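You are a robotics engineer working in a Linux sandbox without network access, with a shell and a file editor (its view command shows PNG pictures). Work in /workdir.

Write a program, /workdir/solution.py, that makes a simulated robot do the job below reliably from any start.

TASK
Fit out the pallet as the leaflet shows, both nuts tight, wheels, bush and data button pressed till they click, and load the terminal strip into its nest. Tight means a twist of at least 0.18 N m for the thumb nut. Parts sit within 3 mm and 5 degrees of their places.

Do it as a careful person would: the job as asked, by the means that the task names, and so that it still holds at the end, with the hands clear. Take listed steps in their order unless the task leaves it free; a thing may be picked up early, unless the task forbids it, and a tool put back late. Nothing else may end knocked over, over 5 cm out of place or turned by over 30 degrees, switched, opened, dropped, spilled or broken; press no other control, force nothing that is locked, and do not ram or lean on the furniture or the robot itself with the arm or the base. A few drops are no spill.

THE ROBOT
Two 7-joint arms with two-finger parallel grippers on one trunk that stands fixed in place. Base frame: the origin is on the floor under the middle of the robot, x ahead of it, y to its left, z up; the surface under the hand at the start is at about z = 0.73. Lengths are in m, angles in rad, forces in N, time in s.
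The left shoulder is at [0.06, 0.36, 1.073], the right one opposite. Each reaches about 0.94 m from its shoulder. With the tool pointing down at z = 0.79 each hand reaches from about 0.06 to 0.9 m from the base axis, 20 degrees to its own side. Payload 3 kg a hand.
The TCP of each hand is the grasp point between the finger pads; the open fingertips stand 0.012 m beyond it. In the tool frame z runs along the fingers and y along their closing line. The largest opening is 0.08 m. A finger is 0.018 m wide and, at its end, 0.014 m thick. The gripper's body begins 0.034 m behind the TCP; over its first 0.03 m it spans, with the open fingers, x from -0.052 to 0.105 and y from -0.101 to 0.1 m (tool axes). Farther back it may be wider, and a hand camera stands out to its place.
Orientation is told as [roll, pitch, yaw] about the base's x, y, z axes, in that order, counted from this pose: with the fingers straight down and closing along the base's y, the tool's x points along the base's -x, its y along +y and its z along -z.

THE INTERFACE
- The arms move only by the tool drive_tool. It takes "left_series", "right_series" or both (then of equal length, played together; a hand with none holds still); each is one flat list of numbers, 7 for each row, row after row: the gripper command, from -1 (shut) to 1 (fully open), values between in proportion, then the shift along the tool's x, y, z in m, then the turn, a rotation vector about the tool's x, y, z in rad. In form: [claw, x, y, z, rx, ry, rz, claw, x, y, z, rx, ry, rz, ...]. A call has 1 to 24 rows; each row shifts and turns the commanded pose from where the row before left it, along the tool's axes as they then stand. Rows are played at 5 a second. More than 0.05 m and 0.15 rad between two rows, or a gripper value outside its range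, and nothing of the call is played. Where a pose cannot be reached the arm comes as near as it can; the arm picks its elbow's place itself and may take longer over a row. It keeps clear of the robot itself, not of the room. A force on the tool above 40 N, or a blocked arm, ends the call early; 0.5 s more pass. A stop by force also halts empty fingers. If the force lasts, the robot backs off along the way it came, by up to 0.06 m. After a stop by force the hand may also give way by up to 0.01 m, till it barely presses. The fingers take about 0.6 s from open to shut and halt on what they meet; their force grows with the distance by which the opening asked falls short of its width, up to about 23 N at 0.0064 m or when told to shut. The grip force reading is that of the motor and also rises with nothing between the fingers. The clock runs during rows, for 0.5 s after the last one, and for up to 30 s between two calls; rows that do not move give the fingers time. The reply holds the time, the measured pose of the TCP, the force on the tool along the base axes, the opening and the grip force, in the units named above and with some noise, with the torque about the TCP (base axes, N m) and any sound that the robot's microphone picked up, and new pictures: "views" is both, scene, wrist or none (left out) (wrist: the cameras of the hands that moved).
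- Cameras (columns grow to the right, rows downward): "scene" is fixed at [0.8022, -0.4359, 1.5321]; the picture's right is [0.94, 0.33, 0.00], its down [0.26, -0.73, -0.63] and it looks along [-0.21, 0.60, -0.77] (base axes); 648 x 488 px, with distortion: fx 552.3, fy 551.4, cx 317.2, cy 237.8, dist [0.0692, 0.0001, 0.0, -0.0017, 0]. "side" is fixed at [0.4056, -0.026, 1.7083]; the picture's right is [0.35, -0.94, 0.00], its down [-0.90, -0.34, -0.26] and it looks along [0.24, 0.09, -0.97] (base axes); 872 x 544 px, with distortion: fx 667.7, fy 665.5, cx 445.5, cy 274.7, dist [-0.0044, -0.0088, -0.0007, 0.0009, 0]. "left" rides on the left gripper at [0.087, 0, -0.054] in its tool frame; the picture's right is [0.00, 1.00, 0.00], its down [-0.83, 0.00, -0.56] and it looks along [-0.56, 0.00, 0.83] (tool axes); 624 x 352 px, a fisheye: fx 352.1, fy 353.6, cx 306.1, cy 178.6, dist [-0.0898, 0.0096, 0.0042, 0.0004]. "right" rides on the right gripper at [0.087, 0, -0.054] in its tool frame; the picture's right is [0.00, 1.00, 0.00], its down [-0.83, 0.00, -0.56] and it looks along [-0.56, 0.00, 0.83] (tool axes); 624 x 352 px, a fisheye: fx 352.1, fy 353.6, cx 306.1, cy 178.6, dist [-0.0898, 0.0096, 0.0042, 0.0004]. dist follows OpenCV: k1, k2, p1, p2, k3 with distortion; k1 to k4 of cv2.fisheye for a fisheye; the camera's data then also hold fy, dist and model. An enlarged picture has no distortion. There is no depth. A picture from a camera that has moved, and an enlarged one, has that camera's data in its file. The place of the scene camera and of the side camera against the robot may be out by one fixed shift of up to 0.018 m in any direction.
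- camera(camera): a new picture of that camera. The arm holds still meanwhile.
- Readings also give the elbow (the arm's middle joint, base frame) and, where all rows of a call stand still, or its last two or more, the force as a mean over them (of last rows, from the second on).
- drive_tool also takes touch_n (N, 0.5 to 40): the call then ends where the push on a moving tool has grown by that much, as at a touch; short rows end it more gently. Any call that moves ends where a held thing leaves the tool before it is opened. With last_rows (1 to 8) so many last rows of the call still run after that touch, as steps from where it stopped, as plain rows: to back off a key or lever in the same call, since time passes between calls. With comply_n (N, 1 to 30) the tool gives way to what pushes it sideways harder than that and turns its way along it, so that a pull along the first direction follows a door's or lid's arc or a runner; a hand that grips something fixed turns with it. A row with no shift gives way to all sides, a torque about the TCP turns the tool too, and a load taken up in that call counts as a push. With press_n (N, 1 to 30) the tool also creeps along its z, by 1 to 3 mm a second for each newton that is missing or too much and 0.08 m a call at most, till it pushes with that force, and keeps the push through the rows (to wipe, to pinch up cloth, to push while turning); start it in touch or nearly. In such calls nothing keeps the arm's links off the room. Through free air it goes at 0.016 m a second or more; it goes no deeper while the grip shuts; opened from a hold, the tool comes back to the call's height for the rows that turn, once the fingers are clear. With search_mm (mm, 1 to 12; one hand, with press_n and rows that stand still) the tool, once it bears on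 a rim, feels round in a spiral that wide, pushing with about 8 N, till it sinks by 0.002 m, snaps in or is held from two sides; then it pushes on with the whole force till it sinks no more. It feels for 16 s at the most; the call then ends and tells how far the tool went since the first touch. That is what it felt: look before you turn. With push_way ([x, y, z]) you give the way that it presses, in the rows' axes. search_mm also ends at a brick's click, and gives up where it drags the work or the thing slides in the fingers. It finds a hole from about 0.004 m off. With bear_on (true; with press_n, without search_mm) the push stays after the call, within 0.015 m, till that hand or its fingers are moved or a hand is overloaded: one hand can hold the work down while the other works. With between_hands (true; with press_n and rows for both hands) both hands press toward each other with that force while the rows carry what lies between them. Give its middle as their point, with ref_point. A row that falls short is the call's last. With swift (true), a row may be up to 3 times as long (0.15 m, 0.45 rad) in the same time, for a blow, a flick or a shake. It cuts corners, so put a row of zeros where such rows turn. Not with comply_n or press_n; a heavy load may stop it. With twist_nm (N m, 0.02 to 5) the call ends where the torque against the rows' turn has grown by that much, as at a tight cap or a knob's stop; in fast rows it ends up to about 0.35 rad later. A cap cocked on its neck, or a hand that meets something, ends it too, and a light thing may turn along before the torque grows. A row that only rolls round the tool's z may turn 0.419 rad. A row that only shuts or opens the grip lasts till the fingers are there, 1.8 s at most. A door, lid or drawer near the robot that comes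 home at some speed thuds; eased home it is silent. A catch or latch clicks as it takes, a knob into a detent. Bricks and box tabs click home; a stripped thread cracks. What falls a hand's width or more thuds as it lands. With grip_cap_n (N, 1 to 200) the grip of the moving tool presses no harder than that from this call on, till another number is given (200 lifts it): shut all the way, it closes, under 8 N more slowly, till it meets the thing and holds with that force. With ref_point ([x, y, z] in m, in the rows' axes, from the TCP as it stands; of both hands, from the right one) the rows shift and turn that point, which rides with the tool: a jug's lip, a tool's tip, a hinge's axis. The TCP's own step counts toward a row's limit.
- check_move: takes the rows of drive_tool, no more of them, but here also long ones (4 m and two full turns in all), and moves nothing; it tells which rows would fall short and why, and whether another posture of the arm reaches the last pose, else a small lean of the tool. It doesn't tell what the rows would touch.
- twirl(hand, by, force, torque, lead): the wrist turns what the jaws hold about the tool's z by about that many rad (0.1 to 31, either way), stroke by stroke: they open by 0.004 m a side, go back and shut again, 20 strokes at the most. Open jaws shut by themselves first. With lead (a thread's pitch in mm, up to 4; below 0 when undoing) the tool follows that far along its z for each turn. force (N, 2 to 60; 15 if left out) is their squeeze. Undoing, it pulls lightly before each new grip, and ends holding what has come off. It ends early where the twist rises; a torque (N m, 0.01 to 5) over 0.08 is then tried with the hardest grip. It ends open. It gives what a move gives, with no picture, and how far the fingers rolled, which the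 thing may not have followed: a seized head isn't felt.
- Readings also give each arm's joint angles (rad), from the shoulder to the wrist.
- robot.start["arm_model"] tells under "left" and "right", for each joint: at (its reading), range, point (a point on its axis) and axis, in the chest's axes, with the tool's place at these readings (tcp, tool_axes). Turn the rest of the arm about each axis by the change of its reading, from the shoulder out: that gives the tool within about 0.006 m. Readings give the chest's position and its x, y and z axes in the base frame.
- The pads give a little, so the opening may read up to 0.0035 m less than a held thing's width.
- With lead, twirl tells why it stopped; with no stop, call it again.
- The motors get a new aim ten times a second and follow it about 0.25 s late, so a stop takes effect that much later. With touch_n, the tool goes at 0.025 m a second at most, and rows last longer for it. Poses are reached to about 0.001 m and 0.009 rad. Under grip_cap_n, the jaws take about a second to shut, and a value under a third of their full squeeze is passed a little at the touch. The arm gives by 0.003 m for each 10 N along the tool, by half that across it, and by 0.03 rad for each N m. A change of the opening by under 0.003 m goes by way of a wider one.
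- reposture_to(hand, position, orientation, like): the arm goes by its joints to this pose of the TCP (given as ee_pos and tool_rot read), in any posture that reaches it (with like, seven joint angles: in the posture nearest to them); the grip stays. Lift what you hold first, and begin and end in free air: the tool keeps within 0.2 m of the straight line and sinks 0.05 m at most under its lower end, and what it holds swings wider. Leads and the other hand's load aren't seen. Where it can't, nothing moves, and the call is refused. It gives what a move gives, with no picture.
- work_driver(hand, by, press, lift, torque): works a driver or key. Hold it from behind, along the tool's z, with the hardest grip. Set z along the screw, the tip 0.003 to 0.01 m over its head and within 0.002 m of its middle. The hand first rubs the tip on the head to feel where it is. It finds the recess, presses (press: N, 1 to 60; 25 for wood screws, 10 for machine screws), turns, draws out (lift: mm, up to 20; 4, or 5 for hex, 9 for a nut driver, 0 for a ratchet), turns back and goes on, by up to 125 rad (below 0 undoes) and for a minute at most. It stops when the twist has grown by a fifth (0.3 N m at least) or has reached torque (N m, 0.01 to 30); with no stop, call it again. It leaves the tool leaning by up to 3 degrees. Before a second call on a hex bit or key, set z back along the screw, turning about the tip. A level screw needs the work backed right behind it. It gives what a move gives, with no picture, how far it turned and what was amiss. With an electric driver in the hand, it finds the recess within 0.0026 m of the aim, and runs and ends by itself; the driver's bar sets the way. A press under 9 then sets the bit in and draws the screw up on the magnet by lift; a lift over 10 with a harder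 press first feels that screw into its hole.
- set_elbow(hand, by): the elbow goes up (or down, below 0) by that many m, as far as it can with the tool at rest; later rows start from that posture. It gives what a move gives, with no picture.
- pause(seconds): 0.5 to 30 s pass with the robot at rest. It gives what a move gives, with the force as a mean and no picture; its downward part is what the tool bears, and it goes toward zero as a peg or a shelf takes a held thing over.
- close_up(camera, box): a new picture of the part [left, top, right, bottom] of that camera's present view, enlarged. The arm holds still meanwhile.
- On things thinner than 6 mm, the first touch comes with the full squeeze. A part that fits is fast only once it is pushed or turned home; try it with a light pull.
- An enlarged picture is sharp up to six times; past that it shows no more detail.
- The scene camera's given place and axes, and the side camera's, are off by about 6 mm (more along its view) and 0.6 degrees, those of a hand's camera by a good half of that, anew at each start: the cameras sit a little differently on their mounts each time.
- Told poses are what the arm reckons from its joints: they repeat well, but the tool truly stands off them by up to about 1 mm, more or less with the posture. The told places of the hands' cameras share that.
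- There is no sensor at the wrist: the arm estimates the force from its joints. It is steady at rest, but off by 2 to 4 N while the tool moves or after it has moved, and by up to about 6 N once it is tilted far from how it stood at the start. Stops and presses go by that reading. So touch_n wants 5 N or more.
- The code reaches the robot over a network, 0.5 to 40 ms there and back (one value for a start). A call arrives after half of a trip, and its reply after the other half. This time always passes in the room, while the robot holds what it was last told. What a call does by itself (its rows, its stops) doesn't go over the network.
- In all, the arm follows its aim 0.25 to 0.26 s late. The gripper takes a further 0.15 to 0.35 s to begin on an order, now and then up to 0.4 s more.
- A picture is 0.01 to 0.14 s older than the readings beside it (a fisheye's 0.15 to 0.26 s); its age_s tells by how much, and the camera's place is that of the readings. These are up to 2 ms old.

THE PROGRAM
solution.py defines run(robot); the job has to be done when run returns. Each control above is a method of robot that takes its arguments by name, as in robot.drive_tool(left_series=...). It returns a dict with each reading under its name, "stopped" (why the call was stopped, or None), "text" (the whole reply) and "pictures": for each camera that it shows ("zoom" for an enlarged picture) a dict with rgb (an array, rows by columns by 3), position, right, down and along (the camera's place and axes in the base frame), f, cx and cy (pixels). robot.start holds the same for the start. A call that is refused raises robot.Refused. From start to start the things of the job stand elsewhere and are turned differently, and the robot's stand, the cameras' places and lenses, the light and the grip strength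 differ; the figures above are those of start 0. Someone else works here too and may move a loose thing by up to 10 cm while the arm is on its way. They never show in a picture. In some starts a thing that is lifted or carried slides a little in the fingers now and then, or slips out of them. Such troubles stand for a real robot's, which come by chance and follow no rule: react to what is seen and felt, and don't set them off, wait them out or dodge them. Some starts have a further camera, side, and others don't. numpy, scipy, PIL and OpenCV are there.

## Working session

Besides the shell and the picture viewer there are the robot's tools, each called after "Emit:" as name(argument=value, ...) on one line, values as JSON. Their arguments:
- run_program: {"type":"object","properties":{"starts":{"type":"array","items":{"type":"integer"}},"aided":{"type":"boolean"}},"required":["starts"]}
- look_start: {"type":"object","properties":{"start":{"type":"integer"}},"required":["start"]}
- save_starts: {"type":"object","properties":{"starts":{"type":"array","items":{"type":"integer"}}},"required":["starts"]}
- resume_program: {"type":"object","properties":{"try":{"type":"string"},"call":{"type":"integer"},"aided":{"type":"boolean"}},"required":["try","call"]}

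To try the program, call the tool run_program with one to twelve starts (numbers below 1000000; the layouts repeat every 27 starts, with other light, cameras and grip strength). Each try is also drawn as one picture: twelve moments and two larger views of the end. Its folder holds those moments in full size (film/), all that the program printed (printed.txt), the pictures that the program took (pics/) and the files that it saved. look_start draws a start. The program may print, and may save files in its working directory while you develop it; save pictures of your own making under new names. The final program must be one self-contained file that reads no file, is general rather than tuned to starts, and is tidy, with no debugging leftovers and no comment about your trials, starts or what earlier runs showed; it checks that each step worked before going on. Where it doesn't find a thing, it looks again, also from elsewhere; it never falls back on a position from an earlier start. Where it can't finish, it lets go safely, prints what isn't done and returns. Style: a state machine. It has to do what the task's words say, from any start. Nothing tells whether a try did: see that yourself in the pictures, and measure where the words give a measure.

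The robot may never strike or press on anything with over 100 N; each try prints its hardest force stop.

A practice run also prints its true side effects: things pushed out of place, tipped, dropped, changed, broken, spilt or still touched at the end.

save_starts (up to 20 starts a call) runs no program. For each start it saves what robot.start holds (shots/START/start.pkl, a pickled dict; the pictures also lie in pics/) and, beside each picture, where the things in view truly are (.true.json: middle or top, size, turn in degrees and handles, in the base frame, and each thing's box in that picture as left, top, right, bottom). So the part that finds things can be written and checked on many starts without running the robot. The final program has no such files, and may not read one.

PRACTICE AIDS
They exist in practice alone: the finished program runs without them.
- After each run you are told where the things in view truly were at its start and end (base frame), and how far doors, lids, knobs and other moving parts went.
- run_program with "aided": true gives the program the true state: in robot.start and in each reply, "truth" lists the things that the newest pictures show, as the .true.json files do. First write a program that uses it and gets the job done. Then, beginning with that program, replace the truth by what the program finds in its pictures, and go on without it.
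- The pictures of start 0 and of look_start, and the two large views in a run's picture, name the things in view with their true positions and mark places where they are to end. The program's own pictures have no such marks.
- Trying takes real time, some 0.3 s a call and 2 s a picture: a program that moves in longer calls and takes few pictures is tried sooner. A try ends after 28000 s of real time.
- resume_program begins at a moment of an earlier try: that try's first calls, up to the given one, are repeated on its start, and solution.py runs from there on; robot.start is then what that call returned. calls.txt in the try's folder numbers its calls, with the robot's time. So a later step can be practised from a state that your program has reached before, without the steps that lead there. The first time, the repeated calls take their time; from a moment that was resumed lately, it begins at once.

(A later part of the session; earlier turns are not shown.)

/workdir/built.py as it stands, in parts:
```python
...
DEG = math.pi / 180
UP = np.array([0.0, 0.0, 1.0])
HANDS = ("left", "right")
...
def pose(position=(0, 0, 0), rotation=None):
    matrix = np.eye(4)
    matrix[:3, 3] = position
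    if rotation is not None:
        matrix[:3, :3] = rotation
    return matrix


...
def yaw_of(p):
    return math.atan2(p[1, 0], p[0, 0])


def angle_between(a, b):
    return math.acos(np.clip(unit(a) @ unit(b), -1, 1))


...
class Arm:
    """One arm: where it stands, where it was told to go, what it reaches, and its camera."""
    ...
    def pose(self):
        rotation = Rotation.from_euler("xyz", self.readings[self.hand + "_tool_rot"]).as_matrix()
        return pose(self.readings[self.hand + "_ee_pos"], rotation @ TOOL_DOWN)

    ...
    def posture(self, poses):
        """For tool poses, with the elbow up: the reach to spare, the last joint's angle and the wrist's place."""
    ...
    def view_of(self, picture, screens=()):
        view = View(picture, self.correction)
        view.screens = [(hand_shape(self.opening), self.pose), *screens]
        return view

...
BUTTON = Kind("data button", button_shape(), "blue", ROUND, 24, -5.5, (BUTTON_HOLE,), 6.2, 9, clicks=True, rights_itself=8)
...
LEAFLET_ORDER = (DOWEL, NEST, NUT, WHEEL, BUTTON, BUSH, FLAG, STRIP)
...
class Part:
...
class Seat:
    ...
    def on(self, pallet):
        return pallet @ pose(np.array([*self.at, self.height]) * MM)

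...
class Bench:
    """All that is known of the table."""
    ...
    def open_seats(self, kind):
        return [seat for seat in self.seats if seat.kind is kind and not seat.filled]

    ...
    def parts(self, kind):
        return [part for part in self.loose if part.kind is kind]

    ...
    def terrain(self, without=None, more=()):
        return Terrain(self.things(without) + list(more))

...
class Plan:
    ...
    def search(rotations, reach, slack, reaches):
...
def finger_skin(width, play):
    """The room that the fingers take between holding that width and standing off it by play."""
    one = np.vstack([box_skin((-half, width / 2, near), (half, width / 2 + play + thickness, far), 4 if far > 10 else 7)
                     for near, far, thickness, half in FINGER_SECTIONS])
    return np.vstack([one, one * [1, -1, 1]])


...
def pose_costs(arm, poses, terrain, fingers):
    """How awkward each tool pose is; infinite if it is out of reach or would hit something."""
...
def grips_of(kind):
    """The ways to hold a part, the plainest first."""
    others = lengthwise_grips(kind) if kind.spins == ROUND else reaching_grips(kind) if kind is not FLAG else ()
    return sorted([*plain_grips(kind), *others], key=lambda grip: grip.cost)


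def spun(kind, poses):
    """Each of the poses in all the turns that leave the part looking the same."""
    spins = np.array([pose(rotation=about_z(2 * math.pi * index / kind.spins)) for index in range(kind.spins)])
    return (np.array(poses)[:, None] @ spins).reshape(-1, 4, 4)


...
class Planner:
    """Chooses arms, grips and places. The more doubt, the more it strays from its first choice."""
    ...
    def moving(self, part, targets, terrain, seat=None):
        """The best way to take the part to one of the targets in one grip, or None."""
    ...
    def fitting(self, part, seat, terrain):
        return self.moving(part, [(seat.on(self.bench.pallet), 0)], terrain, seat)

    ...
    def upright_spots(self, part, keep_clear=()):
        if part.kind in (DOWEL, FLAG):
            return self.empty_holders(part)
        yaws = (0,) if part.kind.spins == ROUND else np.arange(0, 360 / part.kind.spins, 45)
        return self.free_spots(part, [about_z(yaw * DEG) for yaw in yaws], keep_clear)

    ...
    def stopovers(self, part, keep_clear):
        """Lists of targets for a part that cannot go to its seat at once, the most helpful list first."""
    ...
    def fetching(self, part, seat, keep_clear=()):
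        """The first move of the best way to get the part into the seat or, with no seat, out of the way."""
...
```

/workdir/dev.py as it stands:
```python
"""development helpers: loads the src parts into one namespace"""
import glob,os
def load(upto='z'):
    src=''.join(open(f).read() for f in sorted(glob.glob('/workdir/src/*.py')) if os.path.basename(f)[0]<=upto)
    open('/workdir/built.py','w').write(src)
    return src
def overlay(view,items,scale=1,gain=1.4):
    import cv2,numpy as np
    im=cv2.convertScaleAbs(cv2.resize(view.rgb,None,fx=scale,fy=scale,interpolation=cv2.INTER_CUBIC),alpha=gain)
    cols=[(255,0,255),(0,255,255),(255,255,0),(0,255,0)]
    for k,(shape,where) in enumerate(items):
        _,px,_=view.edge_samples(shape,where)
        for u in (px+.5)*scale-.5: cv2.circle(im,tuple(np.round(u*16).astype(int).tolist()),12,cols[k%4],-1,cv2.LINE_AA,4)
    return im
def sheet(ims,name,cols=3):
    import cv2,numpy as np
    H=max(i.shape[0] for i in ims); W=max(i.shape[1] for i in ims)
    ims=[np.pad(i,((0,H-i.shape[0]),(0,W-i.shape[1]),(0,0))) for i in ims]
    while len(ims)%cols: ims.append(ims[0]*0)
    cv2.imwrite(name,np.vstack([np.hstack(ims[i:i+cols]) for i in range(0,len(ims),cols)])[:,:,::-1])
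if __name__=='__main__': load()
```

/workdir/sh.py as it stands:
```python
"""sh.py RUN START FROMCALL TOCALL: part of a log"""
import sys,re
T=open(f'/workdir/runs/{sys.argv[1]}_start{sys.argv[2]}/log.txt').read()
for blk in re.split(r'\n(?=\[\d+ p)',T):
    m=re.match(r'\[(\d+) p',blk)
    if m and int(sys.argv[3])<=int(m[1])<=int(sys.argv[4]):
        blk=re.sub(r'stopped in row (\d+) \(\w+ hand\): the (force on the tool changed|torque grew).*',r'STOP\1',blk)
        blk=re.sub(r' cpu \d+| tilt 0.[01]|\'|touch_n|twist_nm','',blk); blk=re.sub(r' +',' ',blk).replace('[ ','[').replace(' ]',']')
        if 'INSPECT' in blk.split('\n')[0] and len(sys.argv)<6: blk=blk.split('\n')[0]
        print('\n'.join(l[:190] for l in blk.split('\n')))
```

View /workdir/v/m.png

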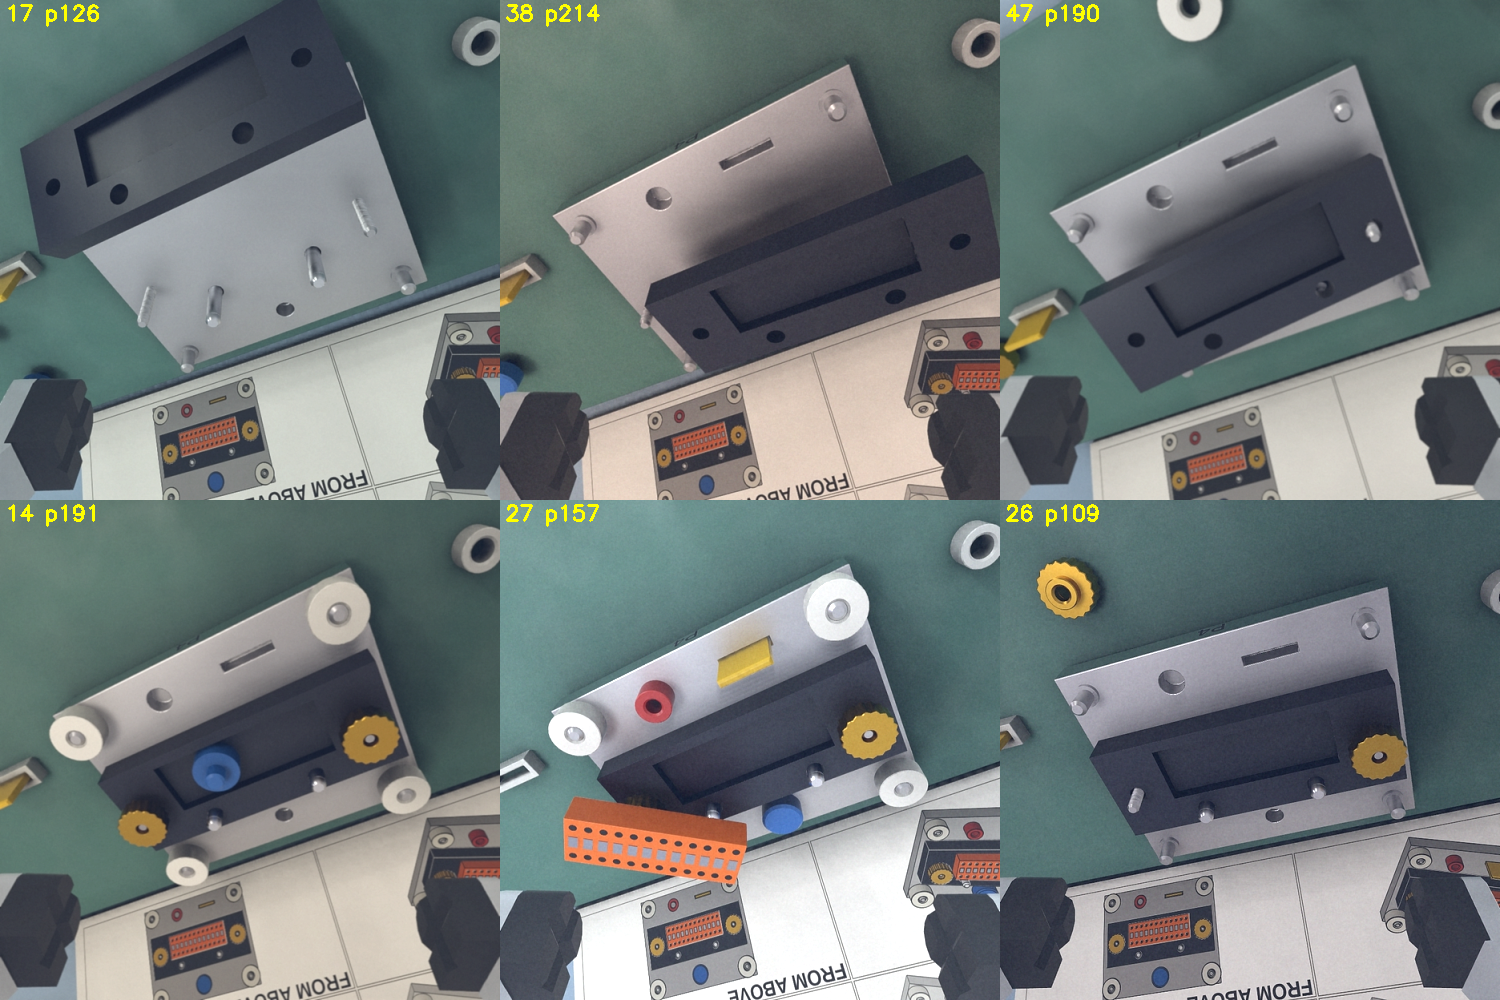

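```bash
cd /workdir && cat mock.py t12.py; for s in 17 38 47 26 50; do echo == $s; python - $s <<'E'
import re,sys
T=open(f'/workdir/runs/031_start{sys.argv[1]}/log.txt').read()
blks=re.split(r'\n(?=\[\d+ p)',T)
S=[b for b in blks if re.match(r'\[\d+ p\d+\].*SURVEY',b)]
for b in S[-4:-2]:
    print('\n'.join(l[:150] for l in b.split('\n') if re.search({'17':'nest','38':'nest|dowel','47':'nest|dowel','26':'nut','50':'button'}[sys.argv[1]]+'|SURVEY|pallet',l)))
E
done
```

```text
"""a crude stand-in for the robot, with perception replaced by the truth: tests the flow of the state machine"""
import sys,pickle,time
exec(open('t11.py').read().split("if __name__")[0].replace("dev.load('g')","dev.load('z')"))
import random
class Refused(Exception): pass
class Mock:
    Refused=Refused
    def __init__(s,n,trouble=0):
        s.start=pickle.load(open(f'shots/{n}/start.pkl','rb')); s.arms,s.world,_,_=setup(n); s.t=0; s.n=0; s.trouble=trouble; s.rng=random.Random(n)
        s.pose={a.hand:a.pose for a in s.arms}; s.open={h:.08 for h in HANDS}; s.turned=0; s.job=None; s.minspare=1; s.held={}; s.q={a.hand:np.array(s.start[a.hand+'_joint angles']) for a in s.arms}; s.ey=0; s.rep=0; s.swiv=0; s.last=None; s.lim=9
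    def reply(s,stopped=None,text=''):
        r={'stopped':stopped,'text':text,'time_s':s.t}
        for h in HANDS:
            r[h+'_ee_pos']=s.pose[h][:3,3].tolist(); r[h+'_tool_rot']=Rotation.from_matrix(s.pose[h][:3,:3]@TOOL_DOWN).as_euler('xyz').tolist(); r[h+'_opening']=s.open[h]; r[h+'_joint angles']=s.q[h].tolist()
        return r
    def reposture_to(s,hand,position,orientation,like):
        s.q[hand]=np.array(like); s.rep+=1; s.swiv+=s.last!='rep'; s.last='rep'; s.t+=1; return s.reply()
    def drive_tool(s,**kw):
        s.last='drive'; s.n+=1; stopped=None; text=''; state=s.job.now
        for a in s.arms:
            h=a.hand
            if h+'_series' not in kw: continue
            rows=np.array(kw[h+'_series']).reshape(-1,7); assert 1<=len(rows)<=24; s.t+=.5+.2*len(rows)
            for r in rows:
                assert np.linalg.norm(r[1:4])<=.05 and (np.linalg.norm(r[4:])<=.15 or (abs(r[6])<=.419 and r[4]==r[5]==0)),(state,r)
                s.pose[h]=s.pose[h]@pose(r[1:4],turn(r[4:])); sp,roll,_=a.posture(s.pose[h][None])
                if np.abs(r[1:]).max()>0:
                    s.q[h]=a.chain.toward(s.q[h],s.pose[h]); s.ey=max(s.ey,a.chain.at(s.q[h])[2][1,1]); lim=np.minimum(s.q[h]-a.chain.limits[:,0],a.chain.limits[:,1]-s.q[h]); s.lim=min(s.lim,lim.min())
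                    if lim.min()<.08: print('   limit',state,h,lim.argmin(),s.q[h].round(2))
                if sp[0]<.004 or not a.roll_range[0]+.1<roll[0]<a.roll_range[1]-.1: print('   reach',state,h,s.pose[h][:3,3]*1e3,sp*1e3,roll/DEG)
                w=(r[0]+1)*.04
                if w<.001 and s.open[h]>w:
                    if state=='grasp' and h not in s.held:
                        m=s.job.move; s.open[h]=m.grip.width*MM-.001; p=min(s.world.loose,key=lambda p:distance(p.pose,m.part.pose)); s.held[h]=(p,inverse(m.grip.tool)); s.world.loose.remove(p)
                    elif state=='tighten': s.open[h]=.025
                    elif state=='pull_pallet': s.open[h]=.0078
                elif w>.001:
                    s.open[h]=w
                    if h in s.held:
                        p,rel=s.held.pop(h); p.pose=righted(p.kind,levelled(s.pose[h]@rel))
                        if state!='insert': s.world.loose.append(p)
            if 'touch_n' in kw and state in('insert','set_down'):
                m=s.job.move; z=(m.target@inverse(s.job.held))[2,3]
                if s.rng.random()<s.trouble and state=='insert': z+=m.part.kind.travel*MM
                elif m.part.kind.clicks and s.rng.random()>s.trouble: text='heard: snap'
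                s.pose[h][2,3]=z; stopped='as much as was asked'
            if state=='tighten' and len(rows)==1 and rows[0][6]: s.open[h]=.0247+.0004*(s.n//3%2)
            if state=='press' and 'touch_n' in kw and s.rng.random()<.5: text='heard: snap'
            if h in s.held and state=='carry' and s.rng.random()<s.trouble:
                s.world.loose.append(s.held.pop(h)[0]); s.open[h]=0; stopped='a held thing left'
        return s.reply(stopped,text)
class FakeView:
    screens=[]
def test(n,trouble):
    m=Mock(n,trouble); w=m.world; g=globals(); R=m.rng
    Arm.overview=lambda s:FakeView(); Arm.close_up=lambda s,*a:FakeView()
    g.update(find_board=lambda v:w.board,find_pallet=lambda v,b:m.job.bench.pallet if m.job.bench.pallet is not None else w.pallet,find_leaflet=lambda v,b:w.leaflet,fit=lambda sh,st,*a,**k:(st,1),calibrate=lambda v,s,p:(np.eye(4),p),agreement=lambda *a:1,
      search_holders=lambda *a:None,search_table=lambda a,b,*r,**k:[b.enter(Part(p.kind,p.pose.copy())) for p in w.loose],look_again=lambda a,b,p:Part(p.kind,p.pose,float(R.random()>trouble/2)),measure_pallet=lambda *a:FakeView(),
      measure_held=lambda a,k,h:h if R.random()>trouble/2 else None,measure_seated=lambda v,b,s:Part(s.kind,s.on(b.pallet)),fell_into=lambda *a:False)
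    job=m.job=Job(m)
    for st in State:
        if st is not State.END:
            def mk(name,f):
                def h(): job.now=name; return f()
                return h
            setattr(job,st.name.lower(),mk(st.name.lower(),getattr(job,st.name.lower())))
    t0=time.time(); job.run(); print(n,f'sim {m.t:.0f}s calls {m.n} swivels {m.swiv}/{m.rep} elbow gap {(w.board[1,3]+.54-.12-m.ey)*1e3:.0f} lim {m.lim:.2f} cpu {time.time()-t0:.0f}s',flush=True)
if __name__=='__main__':
    for n in [int(a) for a in sys.argv[2:]] or range(27): test(n,float(sys.argv[1]))
import sys
exec(open('t11.py').read().split("if __name__")[0])
np.set_printoptions(precision=3,suppress=True,linewidth=200)
for s in [int(a) for a in sys.argv[1:]]:
  for yaw in range(0,360,30):
    arms,b,c,y0=setup(s); pl=Planner(arms,b); t0=time.time()
    if pl.pallet_pull(LEAST_SPARE_REACH+.004)>0: b.pallet=shifted(b.pallet,[-pl.pallet_pull(.024),0,0])
    p=[p for p in b.loose if p.tilt>1.4][0]; k=p.kind
    Rm=turn(np.cross(UP,about_z(yaw*DEG)[:,0])*90*DEG)
    p.pose=righted(k,pose(p.pose[:3,3],Rm))
    for x in b.seats:
        if LEAFLET_ORDER.index(x.kind)<LEAFLET_ORDER.index(k): x.filled=True
    b.loose=[q for q in b.loose if LEAFLET_ORDER.index(q.kind)>=LEAFLET_ORDER.index(k)]
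    seat=[x for x in b.seats if x.kind is k][0]; out=[]
    for n in range(5):
        m=pl.fetching(p,seat)
        if not m: out.append('FAIL'); break
        out.append(desc(m)+f' tilt{angle_between(m.target[:3,2],UP)/DEG:.0f}')
        if m.seat: break
        p.pose=righted(k,levelled(m.target))
    print(s,'head toward',yaw,f'{time.time()-t0:.1f}s',' | '.join(out),flush=True)
== 17
[149 p58] 205s cpu 41 SURVEY
  p70 identify: nest 0.39 [629.   44.5 759.2] tilt 10.2 yaw 10.9 from [637.1  54.5]
  p76 identify: nest 0.79 [635.8  13.1 756.4] tilt 13.1 yaw 11.4 from [643.2  19.8]
   nest [635.8  13.1 756.4] tilt 13.1 yaw 11.4 0.79
  board [696.3   8.9 739.8] tilt 0.1 yaw 0.2 pallet [740.2  10.1 756.8] tilt 0.0 yaw -0.1 leaflet [841.9  17.9 730. ] tilt 0.0 yaw -0.5
[192 p79] 258s cpu 57 SURVEY
  p91 identify: nest 0.53 [666.6  14.1 766.1] tilt 173.8 yaw -0.0 from [676.2  25.2]
  p97 identify: nest 0.51 [665.2   3.7 766.9] tilt 174.4 yaw 0.1 from [674.8  23.1]
  p100 identify: nest 0.42 [663.2   2.  761.6] tilt 16.0 yaw 0.3 from [678.   21.7]
  p102 identify: nest 0.86 [666.2  11.1 765.3] tilt 47.7 yaw 0.1 from [677.   24.2]
   nest [666.2  11.1 765.3] tilt 47.7 yaw 0.1 0.86
  board [696.6   9.  739.7] tilt 0.1 yaw 0.3 pallet [740.4   9.8 757.1] tilt 0.0 yaw -0.1 leaflet [841.7  18.  730.1] tilt 0.0 yaw -0.6
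== 38
[226 p79] 324s cpu 60 SURVEY
  p84 identify: nest 0.37 [764.9  28.1 774.6] tilt 6.9 yaw 3.9 from [787.7  11.3]
  p96 identify: nest 0.47 [766.7  40.8 772.3] tilt 3.7 yaw 0.9 from [787.2  50.2]
  p104 identify: nest 0.49 [768.3  62.3 769.2] tilt 3.7 yaw -0.2 from [786.1  86.7]
  p108 identify: nest 0.41 [761.7  83.1 765.9] tilt 178.4 yaw -1.6 from [792.  121.3]
  p109 identify: dowel 0.77 [512.1 -82.7 739.7] tilt 63.4 yaw 61.2 from [517.2 -75.8]
  p110 identify: dowel 0.39 [520.9 -47.8 747.9] tilt 20.1 yaw -18.0 from [517.2 -45.8]
  p111 identify: dowel 0.39 [521.   -9.5 748.1] tilt 15.8 yaw -22.5 from [517.2 -13.8]
  p112 identify: dowel 0.57 [ 680.4 -402.9  746.3] tilt 38.9 yaw -61.3 from [ 682.2 -408.8]
  p114 identify: nest 0.76 [714.   32.7 796.1] tilt 43.6 yaw 19.5 from [787.9  82.8]
  p115 identify: dowel 0.97 [828.7 -59.2 742.6] tilt 56.0 yaw -120.0 from [822.2 -52.8]
  p116 identify: dowel 0.58 [ 719.4 -405.5  746. ] tilt 40.2 yaw -112.0 from [ 727.2 -411.8]
  p117 identify: dowel 0.77 [828.6 -55.1 742.6] tilt 55.5 yaw -118.6 from [811.2 -64.8]
  p118 identify: dowel 0.70 [684.1  88.3 756.8] tilt 38.2 yaw 1.1 from [703.2  98.2]
   dowel [828.7 -59.2 742.6] tilt 56.0 yaw -120.0 0.97
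   dowel [512.1 -82.7 739.7] tilt 63.4 yaw 61.2 0.77
   nest [714.   32.7 796.1] tilt 43.6 yaw 19.5 0.76
  board [697.2  11.1 739.9] tilt 0.1 yaw 0.1 pallet [739.6  11.8 757.3] tilt 0.0 yaw 0.0 leaflet [844.9   5.6 730.1] tilt 0.0 yaw 1.3
[280 p119] 437s cpu 164 SURVEY
  p124 identify: nest 0.35 [765.3  28.9 775. ] tilt 7.9 yaw 4.4 from [786.7  12.5]
  p136 identify: nest 0.47 [766.3  40.6 772.4] tilt 3.5 yaw 0.8 from [785.3  49.5]
  p144 identify: nest 0.49 [769.7  63.2 767.6] tilt 3.6 yaw -0.8 from [786.6  86.4]
  p148 identify: nest 0.39 [761.8  82.1 765.7] tilt 178.3 yaw 177.9 from [793.6 126.5]
  p149 identify: dowel 0.67 [ 725.7 -404.1  745.3] tilt 43.0 yaw -67.9 from [ 726.7 -411.1]
  p150 identify: dowel 0.39 [521.2 -24.1 745.7] tilt 39.0 yaw -7.0 from [517.7 -22.1]
  p151 identify: dowel 0.39 [521.2  12.2 745.8] tilt 38.5 yaw -7.3 from [517.7  12.9]
  p152 identify: dowel 0.39 [521.3 -51.  745.7] tilt 38.7 yaw -7.4 from [517.7 -53.1]
  p156 identify: nest 0.35 [768.5  57.7 769.3] tilt 8.5 yaw 178.4 from [789.7  83.4]
  p157 identify: dowel 0.56 [521.4 100.8 742.8] tilt 55.2 yaw -175.9 from [517.7  92.9]
  p158 identify: dowel 0.47 [521.   61.5 747. ] tilt 32.5 yaw -170.6 from [517.7  68.9]
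  p159 identify: dowel 0.63 [ 732.4 -417.6  742.9] tilt 54.7 yaw -146.6 from [ 726.7 -411.1]
  p160 identify: dowel 0.39 [521.3 139.8 742.5] tilt 56.3 yaw -3.9 from [517.7 129.9]
  p162 identify: nest 0.77 [738.4  40.3 796.4] tilt 42.3 yaw -159.5 from [789.6  21.1]
  p163 identify: dowel 0.46 [521.1 238.4 748.2] tilt 6.0 yaw -91.5 from [518.7 241.9]
  p164 identify: dowel 0.51 [578.5 289.6 756. ] tilt 42.9 yaw -44.5 from [582.7 302.9]
  p165 identify: dowel 0.86 [679.7 -50.3 778.2] tilt 44.7 yaw -134.0 from [704.7 -76.1]
  p166 identify: dowel 0.86 [679.1 -49.9 779.1] tilt 45.2 yaw -134.1 from [685.7 -73.1]
   dowel [679.1 -49.9 779.1] tilt 45.2 yaw -134.1 0.86
   nest [738.4  40.3 796.4] tilt 42.3 yaw -159.5 0.77
   dowel [ 725.7 -404.1  745.3] tilt 43.0 yaw -67.9 0.67
  board [697.7  10.8 739.8] tilt 0.1 yaw 0.1 pallet [740.5  10.5 757.1] tilt 0.0 yaw 0.1 leaflet [845.    5.7 730.2] tilt 0.0 yaw 1.1
== 47
[209 p67] 299s cpu 43 SURVEY
  p72 identify: nest 0.35 [763.6 -11.8 773.2] tilt 14.2 yaw 4.1 from [785.6 -40. ]
  p84 identify: nest 0.82 [759.3   9.8 782.2] tilt 13.5 yaw -1.0 from [784.4   3.5]
  p99 identify: dowel 0.54 [ 774.3 -409.1  746.1] tilt 37.3 yaw -110.4 from [ 776.9 -410.2]
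  p100 identify: dowel 0.54 [980.9 325.1 734. ] tilt 90.0 yaw -42.8 from [958.9 294.8]
  p101 identify: dowel 0.48 [927.8 260.3 742. ] tilt 60.0 yaw -26.9 from [922.9 253.8]
  p102 identify: dowel 0.66 [839.5 116.4 749.8] tilt 62.7 yaw -42.6 from [843.9 125.8]
  p108 identify: dowel 0.67 [830.3  79.6 749.2] tilt 70.9 yaw -157.5 from [842.9  99.8]
  p109 identify: dowel 0.81 [ 780.3 -412.6  742.4] tilt 57.1 yaw -145.7 from [ 775.9 -411.2]
  p110 identify: dowel 0.44 [571.5  60.9 745.6] tilt 42.0 yaw -173.5 from [568.9  65.8]
  p111 identify: dowel 0.75 [ 734.  -413.6  745.5] tilt 47.6 yaw -148.1 from [ 730.9 -406.2]
   nest [759.3   9.8 782.2] tilt 13.5 yaw -1.0 0.82
   dowel [ 780.3 -412.6  742.4] tilt 57.1 yaw -145.7 0.81
   dowel [ 734.  -413.6  745.5] tilt 47.6 yaw -148.1 0.75
  board [748.8  10.9 739.9] tilt 0.1 yaw -0.2 pallet [759.1  10.1 757. ] tilt 0.1 yaw -0.5 leaflet [889.9  11.1 730. ] tilt 0.0 yaw -0.4
[268 p112] 372s cpu 84 SURVEY
  p117 identify: nest 0.37 [758.7  -6.7 778.4] tilt 13.6 yaw 6.4 from [787.5 -40.9]
  p127 identify: nest 0.81 [759.2  10.  782.5] tilt 13.5 yaw -1.0 from [785.1   2.8]
  p141 identify: dowel 0.58 [ 730.4 -403.   746. ] tilt 37.6 yaw -64.6 from [ 731.3 -407. ]
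  p142 identify: dowel 0.52 [ 571.7 -114.8  744.8] tilt 44.0 yaw -173.5 from [ 568.3 -114. ]
  p143 identify: dowel 0.62 [564.3 -83.1 734. ] tilt 90.0 yaw -88.8 from [568.3 -86. ]
  p144 identify: dowel 0.53 [ 775.5 -402.7  745.4] tilt 44.3 yaw -63.5 from [ 776.3 -411. ]
   nest [759.2  10.  782.5] tilt 13.5 yaw -1.0 0.81
   dowel [564.3 -83.1 734. ] tilt 90.0 yaw -88.8 0.62
   dowel [ 730.4 -403.   746. ] tilt 37.6 yaw -64.6 0.58
  board [748.3  11.1 739.9] tilt 0.1 yaw -0.1 pallet [760.4   9.8 757.2] tilt 0.1 yaw -0.9 leaflet [888.4  11.  730.1] tilt 0.0 yaw -0.1
== 26
[150 p55] 210s cpu 39 SURVEY
  p59 identify: thumb nut 0.70 [756.3  -1.5 750.6] tilt 0.0 yaw 0.0 from [765.  -10.4]
  p60 identify: thumb nut 0.76 [637.7 104.  745.6] tilt 180.0 yaw 0.0 from [641.  100.6]
  p66 identify: thumb nut 0.93 [756.4  -2.8 750.7] tilt 0.0 yaw 0.0 from [761.8  -7.2]
  p67 identify: thumb nut 0.92 [637.8 102.9 745.8] tilt 180.0 yaw 0.0 from [638.8 101.8]
   thumb nut [756.4  -2.8 750.7] tilt 0.0 yaw 0.0 0.93
   thumb nut [637.8 102.9 745.8] tilt 180.0 yaw 0.0 0.92
  board [696.6 160.3 739.9] tilt 0.1 yaw 0.3 pallet [739.8 160.2 757.1] tilt 0.0 yaw 0.0 leaflet [838.1 161.2 730.1] tilt 0.0 yaw 0.2
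[248 p79] 366s cpu 53 SURVEY
  p83 identify: thumb nut 0.75 [637.6 104.  745.7] tilt 180.0 yaw 0.0 from [638.6 100.4]
  p89 identify: thumb nut 0.91 [637.5 103.2 746. ] tilt 180.0 yaw 0.0 from [638.4 101.7]
   thumb nut [637.5 103.2 746. ] tilt 180.0 yaw 0.0 0.91
  board [697.3 160.  739.9] tilt 0.2 yaw 0.4 pallet [740.1 160.5 757. ] tilt 0.0 yaw -0.1 leaflet [839.1 160.7 730.1] tilt 0.0 yaw 0.4
== 50
[488 p139] 746s cpu 106 SURVEY
  p150 identify: data button 0.68 [ 643.7 -257.4  741.9] tilt 90.0 yaw -101.6 from [ 645.  -255.7]
  p156 identify: data button 0.69 [ 643.4 -256.2  742. ] tilt 90.0 yaw -102.3 from [ 645.  -256.9]
  p160 identify: data button 0.47 [ 786.2 -431.3  743.2] tilt 55.9 yaw 89.7 from [ 781.9 -429. ]
  p161 identify: data button 0.63 [ 644.  -256.3  741.9] tilt 90.0 yaw -102.5 from [ 645.9 -259. ]
   data button [ 643.4 -256.2  742. ] tilt 90.0 yaw -102.3 0.69
  board [799.8   9.2 739.9] tilt 0.2 yaw -0.2 pallet [761.9   8.1 757.1] tilt 0.0 yaw 0.6 leaflet [940.3   9.2 730.2] tilt 0.1 yaw 0.3
[567 p173] 856s cpu 136 SURVEY
  p180 identify: data button 0.73 [ 643.5 -257.1  742. ] tilt 90.0 yaw -101.6 from [ 644.7 -255.7]
  p183 identify: data button 0.68 [ 643.4 -255.9  742. ] tilt 90.0 yaw -102.3 from [ 645.4 -256.5]
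   data button [ 643.5 -257.1  742. ] tilt 90.0 yaw -101.6 0.73
  board [800.2   9.6 739.9] tilt 0.2 yaw -0.2 pallet [762.1   8.3 757. ] tilt 0.0 yaw 0.6 leaflet [940.8   9.8 730.2] tilt 0.1 yaw 0.2
```

```bash
cd /workdir && sed -n 1,32p t11.py && cat > rp.py <<'E'
"""replay helpers: records(run,start) -> list of (name, snap, args, result); world(snap) -> arms, bench; view_at(...)"""
import dev,glob,json,time,sys,pickle; exec(dev.load('z'))
np.set_printoptions(precision=1,suppress=True,linewidth=200)
KIND={k.name:k for k in LEAFLET_ORDER}
def P(p): return f"{p[:3,3]*1e3} tilt {angle_between(p[:3,2],UP)/DEG:.0f} yaw {yaw_of(p)/DEG:.0f}"
def records(run,start):
    f=open(f'/workdir/runs/{run}_start{start}/rec.pkl','rb'); out=[]
    while True:
        try: out.append(pickle.load(f))
        except EOFError: return out
class _R:
    start=pickle.load(open('/workdir/shots/0/start.pkl','rb'))
def world(snap):
    rd=dict(_R.start,clicks=0); arms=[Arm(_R,h,rd) for h in HANDS]; rd.update(snap['readings'])
    for a in arms: a.correction=snap['corr'][a.hand]; a.mount=snap['mount'][a.hand]; a.aim=a.pose
    b=Bench(); b.board,b.pallet,b.leaflet=snap['board'],snap['pallet'],snap['leaflet']
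    b.loose=[Part(KIND[n],p,s) for n,p,s in snap['loose']]
    for s,(f,d,h) in zip(b.seats,snap['seats']): s.filled,s.done,s.height=f,d,h
    return arms,b
def picture(run,start,p):
    fs=[f for f in sorted(glob.glob(f'/workdir/runs/{run}_start{start}/pics/*.png')) if '/000_' not in f]
    pic=json.load(open(fs[p-1][:-3]+'json')); pic['rgb']=cv2.imread(fs[p-1])[:,:,::-1].copy(); return pic
def view_at(run,start,p,arms,screens=()):
    pic=picture(run,start,p); a=min(arms,key=lambda a:np.linalg.norm((a.pose@a.mount)[:3,3]-pic['position']))
    return a.view_of(pic,screens)
def desc(m):
    ln=lambda p:angle_between(p[:3,2],-UP)/DEG
    return f"{m.arm.hand[0].upper()}->{'seat' if m.seat else P(m.target)} c{m.cost:.1f} w{m.grip.width:.0f} lean {ln(m.pick):.0f}/{ln(m.target@m.grip.tool):.0f}"
E
python sh.py 031 35 362 377 | cut -c1-170; python sh.py 031 29 272 275| cut -c1-170;  python sh.py 031 29 372 382| cut -c1-170; python sh.py 031 38 84 180 | grep -v "^ \[" | grep -v "p[0-9]* identify: [^d]" | grep -v "^ [a-ce-z]" | cut -c1-170
```

```text
"""planner on the true layouts"""
import dev,ds,sys,time,pickle; exec(dev.load('g'))
np.set_printoptions(precision=0,suppress=True,linewidth=200)
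KN={'nest':NEST,'wheel':WHEEL,'nut':NUT,'bush':BUSH,'button':BUTTON,'strip':STRIP,'flag':FLAG,'dowel':DOWEL}
class R: pass
def setup(s):
    r=R(); r.start=pickle.load(open(f'shots/{s}/start.pkl','rb')); rd=dict(r.start,clicks=0); arms=[Arm(r,h,rd) for h in HANDS]
    for a in arms: a.aim=a.home
    T,c,y0=ds.layout(s); b=Bench(); b.board=pose((c,y0,.74)); b.pallet=pose((c+.04,y0,.757)); b.leaflet=pose((c+.137,y0+(.057 if s==22 else 0),.73))
    for t in T:
        k=[KN[n] for n in KN if n in t['name']]
        if not k: continue
        k=k[0]; P=np.array(t['centre'])
        if any(p.kind is k and np.linalg.norm(p.pose[:3,3]-P)<.008 for p in b.loose): continue
        Rm=about_z(t['yaw']*DEG+math.pi/2)
        if t['tilt']:
            d=P-b.board[:3,3]; out=np.array([np.sign(d[0]),0,0]) if abs(d[0])-.13>abs(d[1])-.31 else np.array([0,np.sign(d[1]),0])
            if t['tilt']==90: out=about_z(np.random.rand()*6.28)[:,0]
            if k.spins!=ROUND: out=Rm[:,1]*np.sign(Rm[:,1]@out) if abs(Rm[:,1]@out)>.4 else Rm[:,0]*np.sign(Rm[:,0]@out)
            Rm=turn(np.cross(UP,out)*t['tilt']*DEG)@Rm
        H=np.vstack(k.shape.hulls()); w=pose(P-Rm@((H.max(0)+H.min(0))/2),Rm)
        if not t['tilt'] or t['tilt']==90: w=raised(w,round(apply(w,H)[:,2].min(),2)-apply(w,H)[:,2].min())
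        b.loose.append(Part(k,righted(k,w)))
    return arms,b,c,y0
def desc(m):
    ln=lambda p:angle_between(p[:3,2],-UP)/DEG
    return f"{m.part.kind.name.split()[-1]}:{m.arm.hand[0].upper()}{'' if m.seat else '*'} c{m.cost:.1f}"+(f" {ln(m.pick):.0f}/{ln(m.target@m.grip.tool):.0f}" if m.grip.cost>.1 else '')
if __name__=='__main__':
  for s in [int(a) for a in sys.argv[1:]] or range(27):
    t0=time.time(); arms,b,c,y0=setup(s); pl=Planner(arms,b); out=[]
    if pl.pallet_pull(LEAST_SPARE_REACH+.004)>0:
        pull=pl.pallet_pull(.024); goal=shifted(b.pallet,[-pull,0,0]); out.append(f'PULL {pull*1e3:.0f}'); lane=[(PALLET,goal)]
[369 p124] 532s CHOOSE
 thumb nut [798. -303. 751.6] tilt 55.9 yaw -15.2 right -> (0, 62) cost 5.3 w 26.0 play 5 lean 36/20
[369 p124] 532s APPROACH
 p125 identify: thumb nut 0.65 [806.5 -304.1 743.6] tilt 94.6 yaw -177.4 from [798. -303.]
 p125 look_again: 0.57 [8.5 -1.1 -8.1] [-129.8 -11.3 -66.2]
[376 p125] 543s CHOOSE
 MISHAP there is no way to go on with the thumb nut
[376 p125] 543s RECOVER
[273 p59] 453s CHECK
 p60 measure_pallet: [740.5 111.4 757.] yaw 0.1 0.73
 p60 measure_seated: wheel 0.97 [-0.1 -0. 0.] [0.4 -1.2 0.]
[274 p60] 453s CHOOSE
 wheel [602.7 177.3 746.1] yaw 0.0 left -> (-54, -69) cost 0.3 w 26.0 play 5 lean 0/0
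[274 p60] 453s APPROACH
 p61 identify: wheel 0.00 [588.3 173.6 752.6] tilt 38.0 yaw -72.0 from [602.7 177.3]
 p61 look_again: 0.00 [0.2 0. -0.2] [-0. 0. 0.]
 MISHAP the wheel is not where it was
[375 p103] 584s CHECK
 p104 measure_pallet: [740.4 111.2 757.] yaw 0.1 0.91
 p104 measure_seated: wheel 0.79 [-0.2 -0.1 -0.4] [-0.5 -0.9 0.]
[376 p104] 584s CHOOSE
 wheel [690.4 40.5 771.7] tilt 71.8 yaw 54.3 left -> (-54, -69) cost 12.8 w 26.0 play 5 lean 30/60
[376 p104] 584s APPROACH
 p105 identify: wheel 0.94 [687.5 42.6 773.] tilt 23.6 yaw 98.8 from [690.4 40.5]
 p105 look_again: 0.86 [-3. 2.1 1.3] [-35.6 -39.4 18.]
[381 p105] 592s CHOOSE
 wheel [687.5 42.6 773.] tilt 23.6 yaw 98.8 left -> (-54, -69) cost 3.2 w 26.0 play 5 lean 24/0
[381 p105] 592s APPROACH
 p106 identify: wheel 0.51 [643.7 40.6 753.6] tilt 62.0 yaw 88.8 from [687.5 42.6]
 p106 look_again: 0.43 [-43.8 -2. -19.4] [2.8 38.6 -3.8]
 MISHAP the wheel is not where it was
[84 p33] 117s SURVEY
 dowel [647. 88.8 746.8] tilt 75.2 yaw -65.1 0.86
 data button [760.6 -192.8 754.3] yaw 0.0 0.84
[119 p60] 152s CHOOSE
 dowel [647. 88.8 746.8] tilt 75.2 yaw -65.1 right -> (18.5, -30) cost 9.6 w 8.0 play 5 lean 20/55
[119 p60] 152s APPROACH
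[122 p61] 159s CHOOSE
 dowel [654.2 91.5 744.3] tilt 90.0 yaw 88.8 right -> spot [592.5 -101.2 743.9] tilt 90.0 yaw -90.0 cost 55.9 w 8.0 play 5 lean 0/0
[122 p61] 159s APPROACH
[124 p62] 167s CHOOSE
 dowel [648.5 91.5 744.2] tilt 90.0 yaw -91.0 right -> spot [592.5 -101.2 743.9] tilt 90.0 yaw -90.0 cost 33.6 w 8.0 play 5 lean 0/0
[124 p62] 167s APPROACH
[126 p63] 169s GRASP
[130 p63] 174s CARRY
[133 p64] 178s SET_DOWN
[138 p65] 184s CHOOSE
 dowel [591.9 -101.8 744.2] tilt 90.0 yaw 90.5 right -> spot [613.2 -17.1 743.9] tilt 90.0 yaw 135.0 cost 51.3 w 36.0 play 5 lean 0/0
[138 p65] 184s APPROACH
[144 p66] 193s GRASP
[148 p66] 200s CARRY
[150 p67] 201s SET_DOWN
[155 p68] 208s CHOOSE
 dowel [613. -17.1 743.9] tilt 90.0 yaw -90.1 left -> (18.5, -30) cost 15.9 w 8.0 play 5 lean 45/45
[155 p68] 208s APPROACH
[162 p69] 223s GRASP
[166 p69] 228s CARRY
[172 p71] 236s INSERT
[177 p71] 261s CHECK
[178 p72] 261s CHOOSE
[178 p72] 261s APPROACH
```

```bash
cd /workdir && python sh.py 031 29 320 400 | grep "identify: wheel\|^ wheel\|SURVEY" | cut -c1-150; cat > t15.py <<'E'
from rp import *
ims=[]
for run,s,ps in (('031',29,(105,106)),('031',35,(125,))):
  for name,snap,args,res in records(run,s):
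    if name=='look_again' and snap['pics']+1 in ps:
        arms,b=world(snap); v=view_at(run,s,snap['pics']+1,arms); k=KIND[args[2][1]]
        print(s,[(t['name'],t.get('middle') or t.get('centre') or t) for t in snap['truth'] if k.name.split()[-1] in t['name']][:5])
        ims.append(cv2.resize(dev.overlay(v,[(k.shape,args[2][2]),(k.shape,res[2])]),(480,480)))
dev.sheet(ims,'v/m.png')
E
python t15.py | cut -c1-600
```

```text
[331 p82] 528s SURVEY
 p87 identify: wheel 0.83 [857. 360.2 736.] yaw 0.0 from [850.7 358.4]
 p88 identify: wheel 0.66 [690.4 40.5 771.7] tilt 71.8 yaw 54.3 from [711.7 4.4]
 p89 identify: wheel 0.41 [575. 326.6 753.7] tilt 56.2 yaw 94.6 from [581.7 322.4]
 p90 identify: wheel 0.40 [570.8 359.3 754.1] tilt 87.6 yaw 0.3 from [581.7 350.4]
 p94 identify: wheel 0.32 [575.4 314.4 754.7] tilt 57.1 yaw 91.1 from [581. 318.3]
 p95 identify: wheel 0.38 [575.2 335.8 754.6] tilt 58.0 yaw 89.2 from [580. 348.3]
 p96 identify: wheel 0.44 [580.8 370.4 753.9] tilt 86.2 yaw 80.3 from [579. 379.3]
 p99 identify: wheel 0.48 [573.7 350.8 754.] tilt 59.4 yaw 88.0 from [578.7 369.5]
 p100 identify: wheel 0.40 [574. 307.3 752.7] tilt 41.5 yaw 69.2 from [578.7 312.5]
 wheel [857. 360.2 736.] yaw 0.0 0.83
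 wheel [690.4 40.5 771.7] tilt 71.8 yaw 54.3 0.66
 wheel [857. 360.2 736.] yaw 0.0 left -> (54, -69) cost 6.5 w 26.0 play 5 lean 20/20
 wheel [690.4 40.5 771.7] tilt 71.8 yaw 54.3 left -> (-54, -69) cost 12.8 w 26.0 play 5 lean 30/60
 p105 identify: wheel 0.94 [687.5 42.6 773.] tilt 23.6 yaw 98.8 from [690.4 40.5]
 wheel [687.5 42.6 773.] tilt 23.6 yaw 98.8 left -> (-54, -69) cost 3.2 w 26.0 play 5 lean 24/0
 p106 identify: wheel 0.51 [643.7 40.6 753.6] tilt 62.0 yaw 88.8 from [687.5 42.6]
[390 p108] 610s SURVEY
 p113 identify: wheel 0.80 [692. 38.1 769.6] tilt 22.0 yaw 103.9 from [712.9 3.6]
 p114 identify: wheel 0.38 [575.6 396.7 754.6] tilt 56.8 yaw 88.0 from [580.9 398.6]
 p115 identify: wheel 0.39 [574.6 326.6 753.9] tilt 55.9 yaw 94.0 from [581.9 322.6]
 p118 identify: wheel 0.31 [575.5 314.8 754.4] tilt 57.2 yaw 89.2 from [581.2 317.5]
 p119 identify: wheel 0.38 [575.2 335.7 754.6] tilt 57.8 yaw 89.7 from [580.2 347.5]
 p120 identify: wheel 0.36 [573. 375.4 754.1] tilt 59.3 yaw 63.4 from [579.2 378.5]
 p123 identify: wheel 0.44 [573.5 354.6 754.4] tilt 58.3 yaw 91.2 from [579. 374.3]
 p124 identify: wheel 0.42 [573.7 305.3 755.3] tilt 60.6 yaw 83.5 from [579. 313.3]
 p125 identify: wheel 0.47 [573.9 328.6 754.3] tilt 59.2 yaw 87.0 from [579. 343.3]
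 wheel [692. 38.1 769.6] tilt 22.0 yaw 103.9 0.80
29 [('corner wheel', [0.688, 0.041, 0.774]), ('corner wheel', [0.686, 0.179, 0.766]), ('corner wheel', [0.794, 0.041, 0.766]), ('corner wheel', [0.794, 0.179, 0.766])]
29 [('corner wheel', [0.688, 0.041, 0.774]), ('corner wheel', [0.686, 0.179, 0.766]), ('corner wheel', [0.794, 0.041, 0.766]), ('corner wheel', [0.794, 0.179, 0.766])]
35 [('thumb nut', [0.758, -0.053, 0.781]), ('thumb nut', [0.812, -0.308, 0.741])]
```

View /workdir/v/m.png

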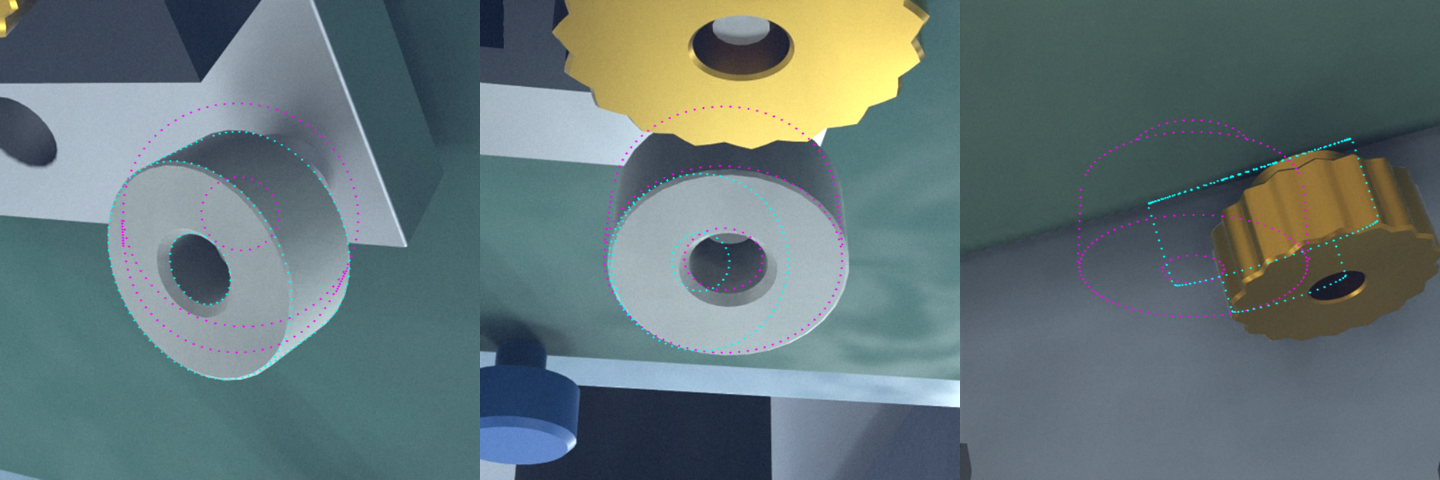

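```bash
cd /workdir && cat > t16.py <<'E'
from rp import *
R=records('031',50); name,snap,args,res=[r for r in R if r[0]=='identify'][-1]
arms,b=world(snap); print([(p.kind.name,P(p.pose)) for p in b.loose])
for a in arms: a.aim=a.home
pl=Planner(arms,b); part=b.parts(BUTTON)[0]; seat=b.open_seats(BUTTON)[0]; T=b.terrain(part)
t=time.time(); print(pl.fetching(part,seat),time.time()-t)
for spots in pl.stopovers(part,()):
    m=pl.moving(part,spots,T); print(len(spots),m and desc(m))
print('fit from upright',[ (lambda m:m and desc(m))(pl.fitting(Part(BUTTON,w),seat,T)) for w,c in pl.upright_spots(part)[:3]])
print(P(seat.on(b.pallet)),P(b.leaflet),P(b.board))
for a in arms:
  for g in grips_of(BUTTON)[:40:3]:
    poses=spun(BUTTON,[seat.on(b.pallet)])@g.tool; sp,roll,wr=a.posture(poses); c=pose_costs(a,poses,T,finger_skin(24,2.5)); print(a.hand,f'{g.cost:.1f} lean {angle_between(poses[0,:3,2],-UP)/DEG:.0f} spare {sp.max()*1e3:.0f} ok',np.isfinite(c).sum(),end=' | ')
E
python t16.py
```

```text
[('terminal strip', '[ 714.8 -159.5  748.4] tilt 0 yaw 0'), ('bush', '[857.8 -99.1 756. ] tilt 0 yaw 0'), ('flag', '[ 799.7 -129.2  756.4] tilt 1 yaw 1'), ('data button', '[ 643.6 -257.4  742. ] tilt 90 yaw -102')]
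None 0.6704854965209961
0 None
0 None
0 None
fit from upright []
[810.5   8.8 762.8] tilt 0 yaw 1 [940.8  10.3 730.3] tilt 0 yaw 0 [799.6  10.1 739.9] tilt 0 yaw -0
left 0.0 lean 0 spare -27 ok 0 | left 1.2 lean 0 spare -26 ok 0 | left 2.1 lean 10 spare 6 ok 0 | left 2.5 lean 30 spare 54 ok 1 | left 2.9 lean 35 spare 56 ok 1 | left 2.9 lean 20 spare 34 ok 3 | left 3.3 lean 40 spare 56 ok 0 | left 3.5 lean 40 spare 56 ok 0 | left 3.8 lean 30 spare 54 ok 1 | left 3.9 lean 45 spare 58 ok 0 | left 4.2 lean 35 spare 56 ok 1 | left 4.2 lean 50 spare 58 ok 0 | left 4.4 lean 35 spare 57 ok 1 | left 4.6 lean 55 spare 57 ok 0 | right 0.0 lean 0 spare -34 ok 0 | right 1.2 lean 0 spare -34 ok 0 | right 2.1 lean 10 spare -1 ok 0 | right 2.5 lean 30 spare 46 ok 1 | right 2.9 lean 35 spare 52 ok 1 | right 2.9 lean 20 spare 26 ok 2 | right 3.3 lean 40 spare 52 ok 0 | right 3.5 lean 40 spare 53 ok 0 | right 3.8 lean 30 spare 47 ok 1 | right 3.9 lean 45 spare 51 ok 0 | right 4.2 lean 35 spare 52 ok 1 | right 4.2 lean 50 spare 52 ok 0 | right 4.4 lean 35 spare 53 ok 1 | right 4.6 lean 55 spare 51 ok 0 | 
```

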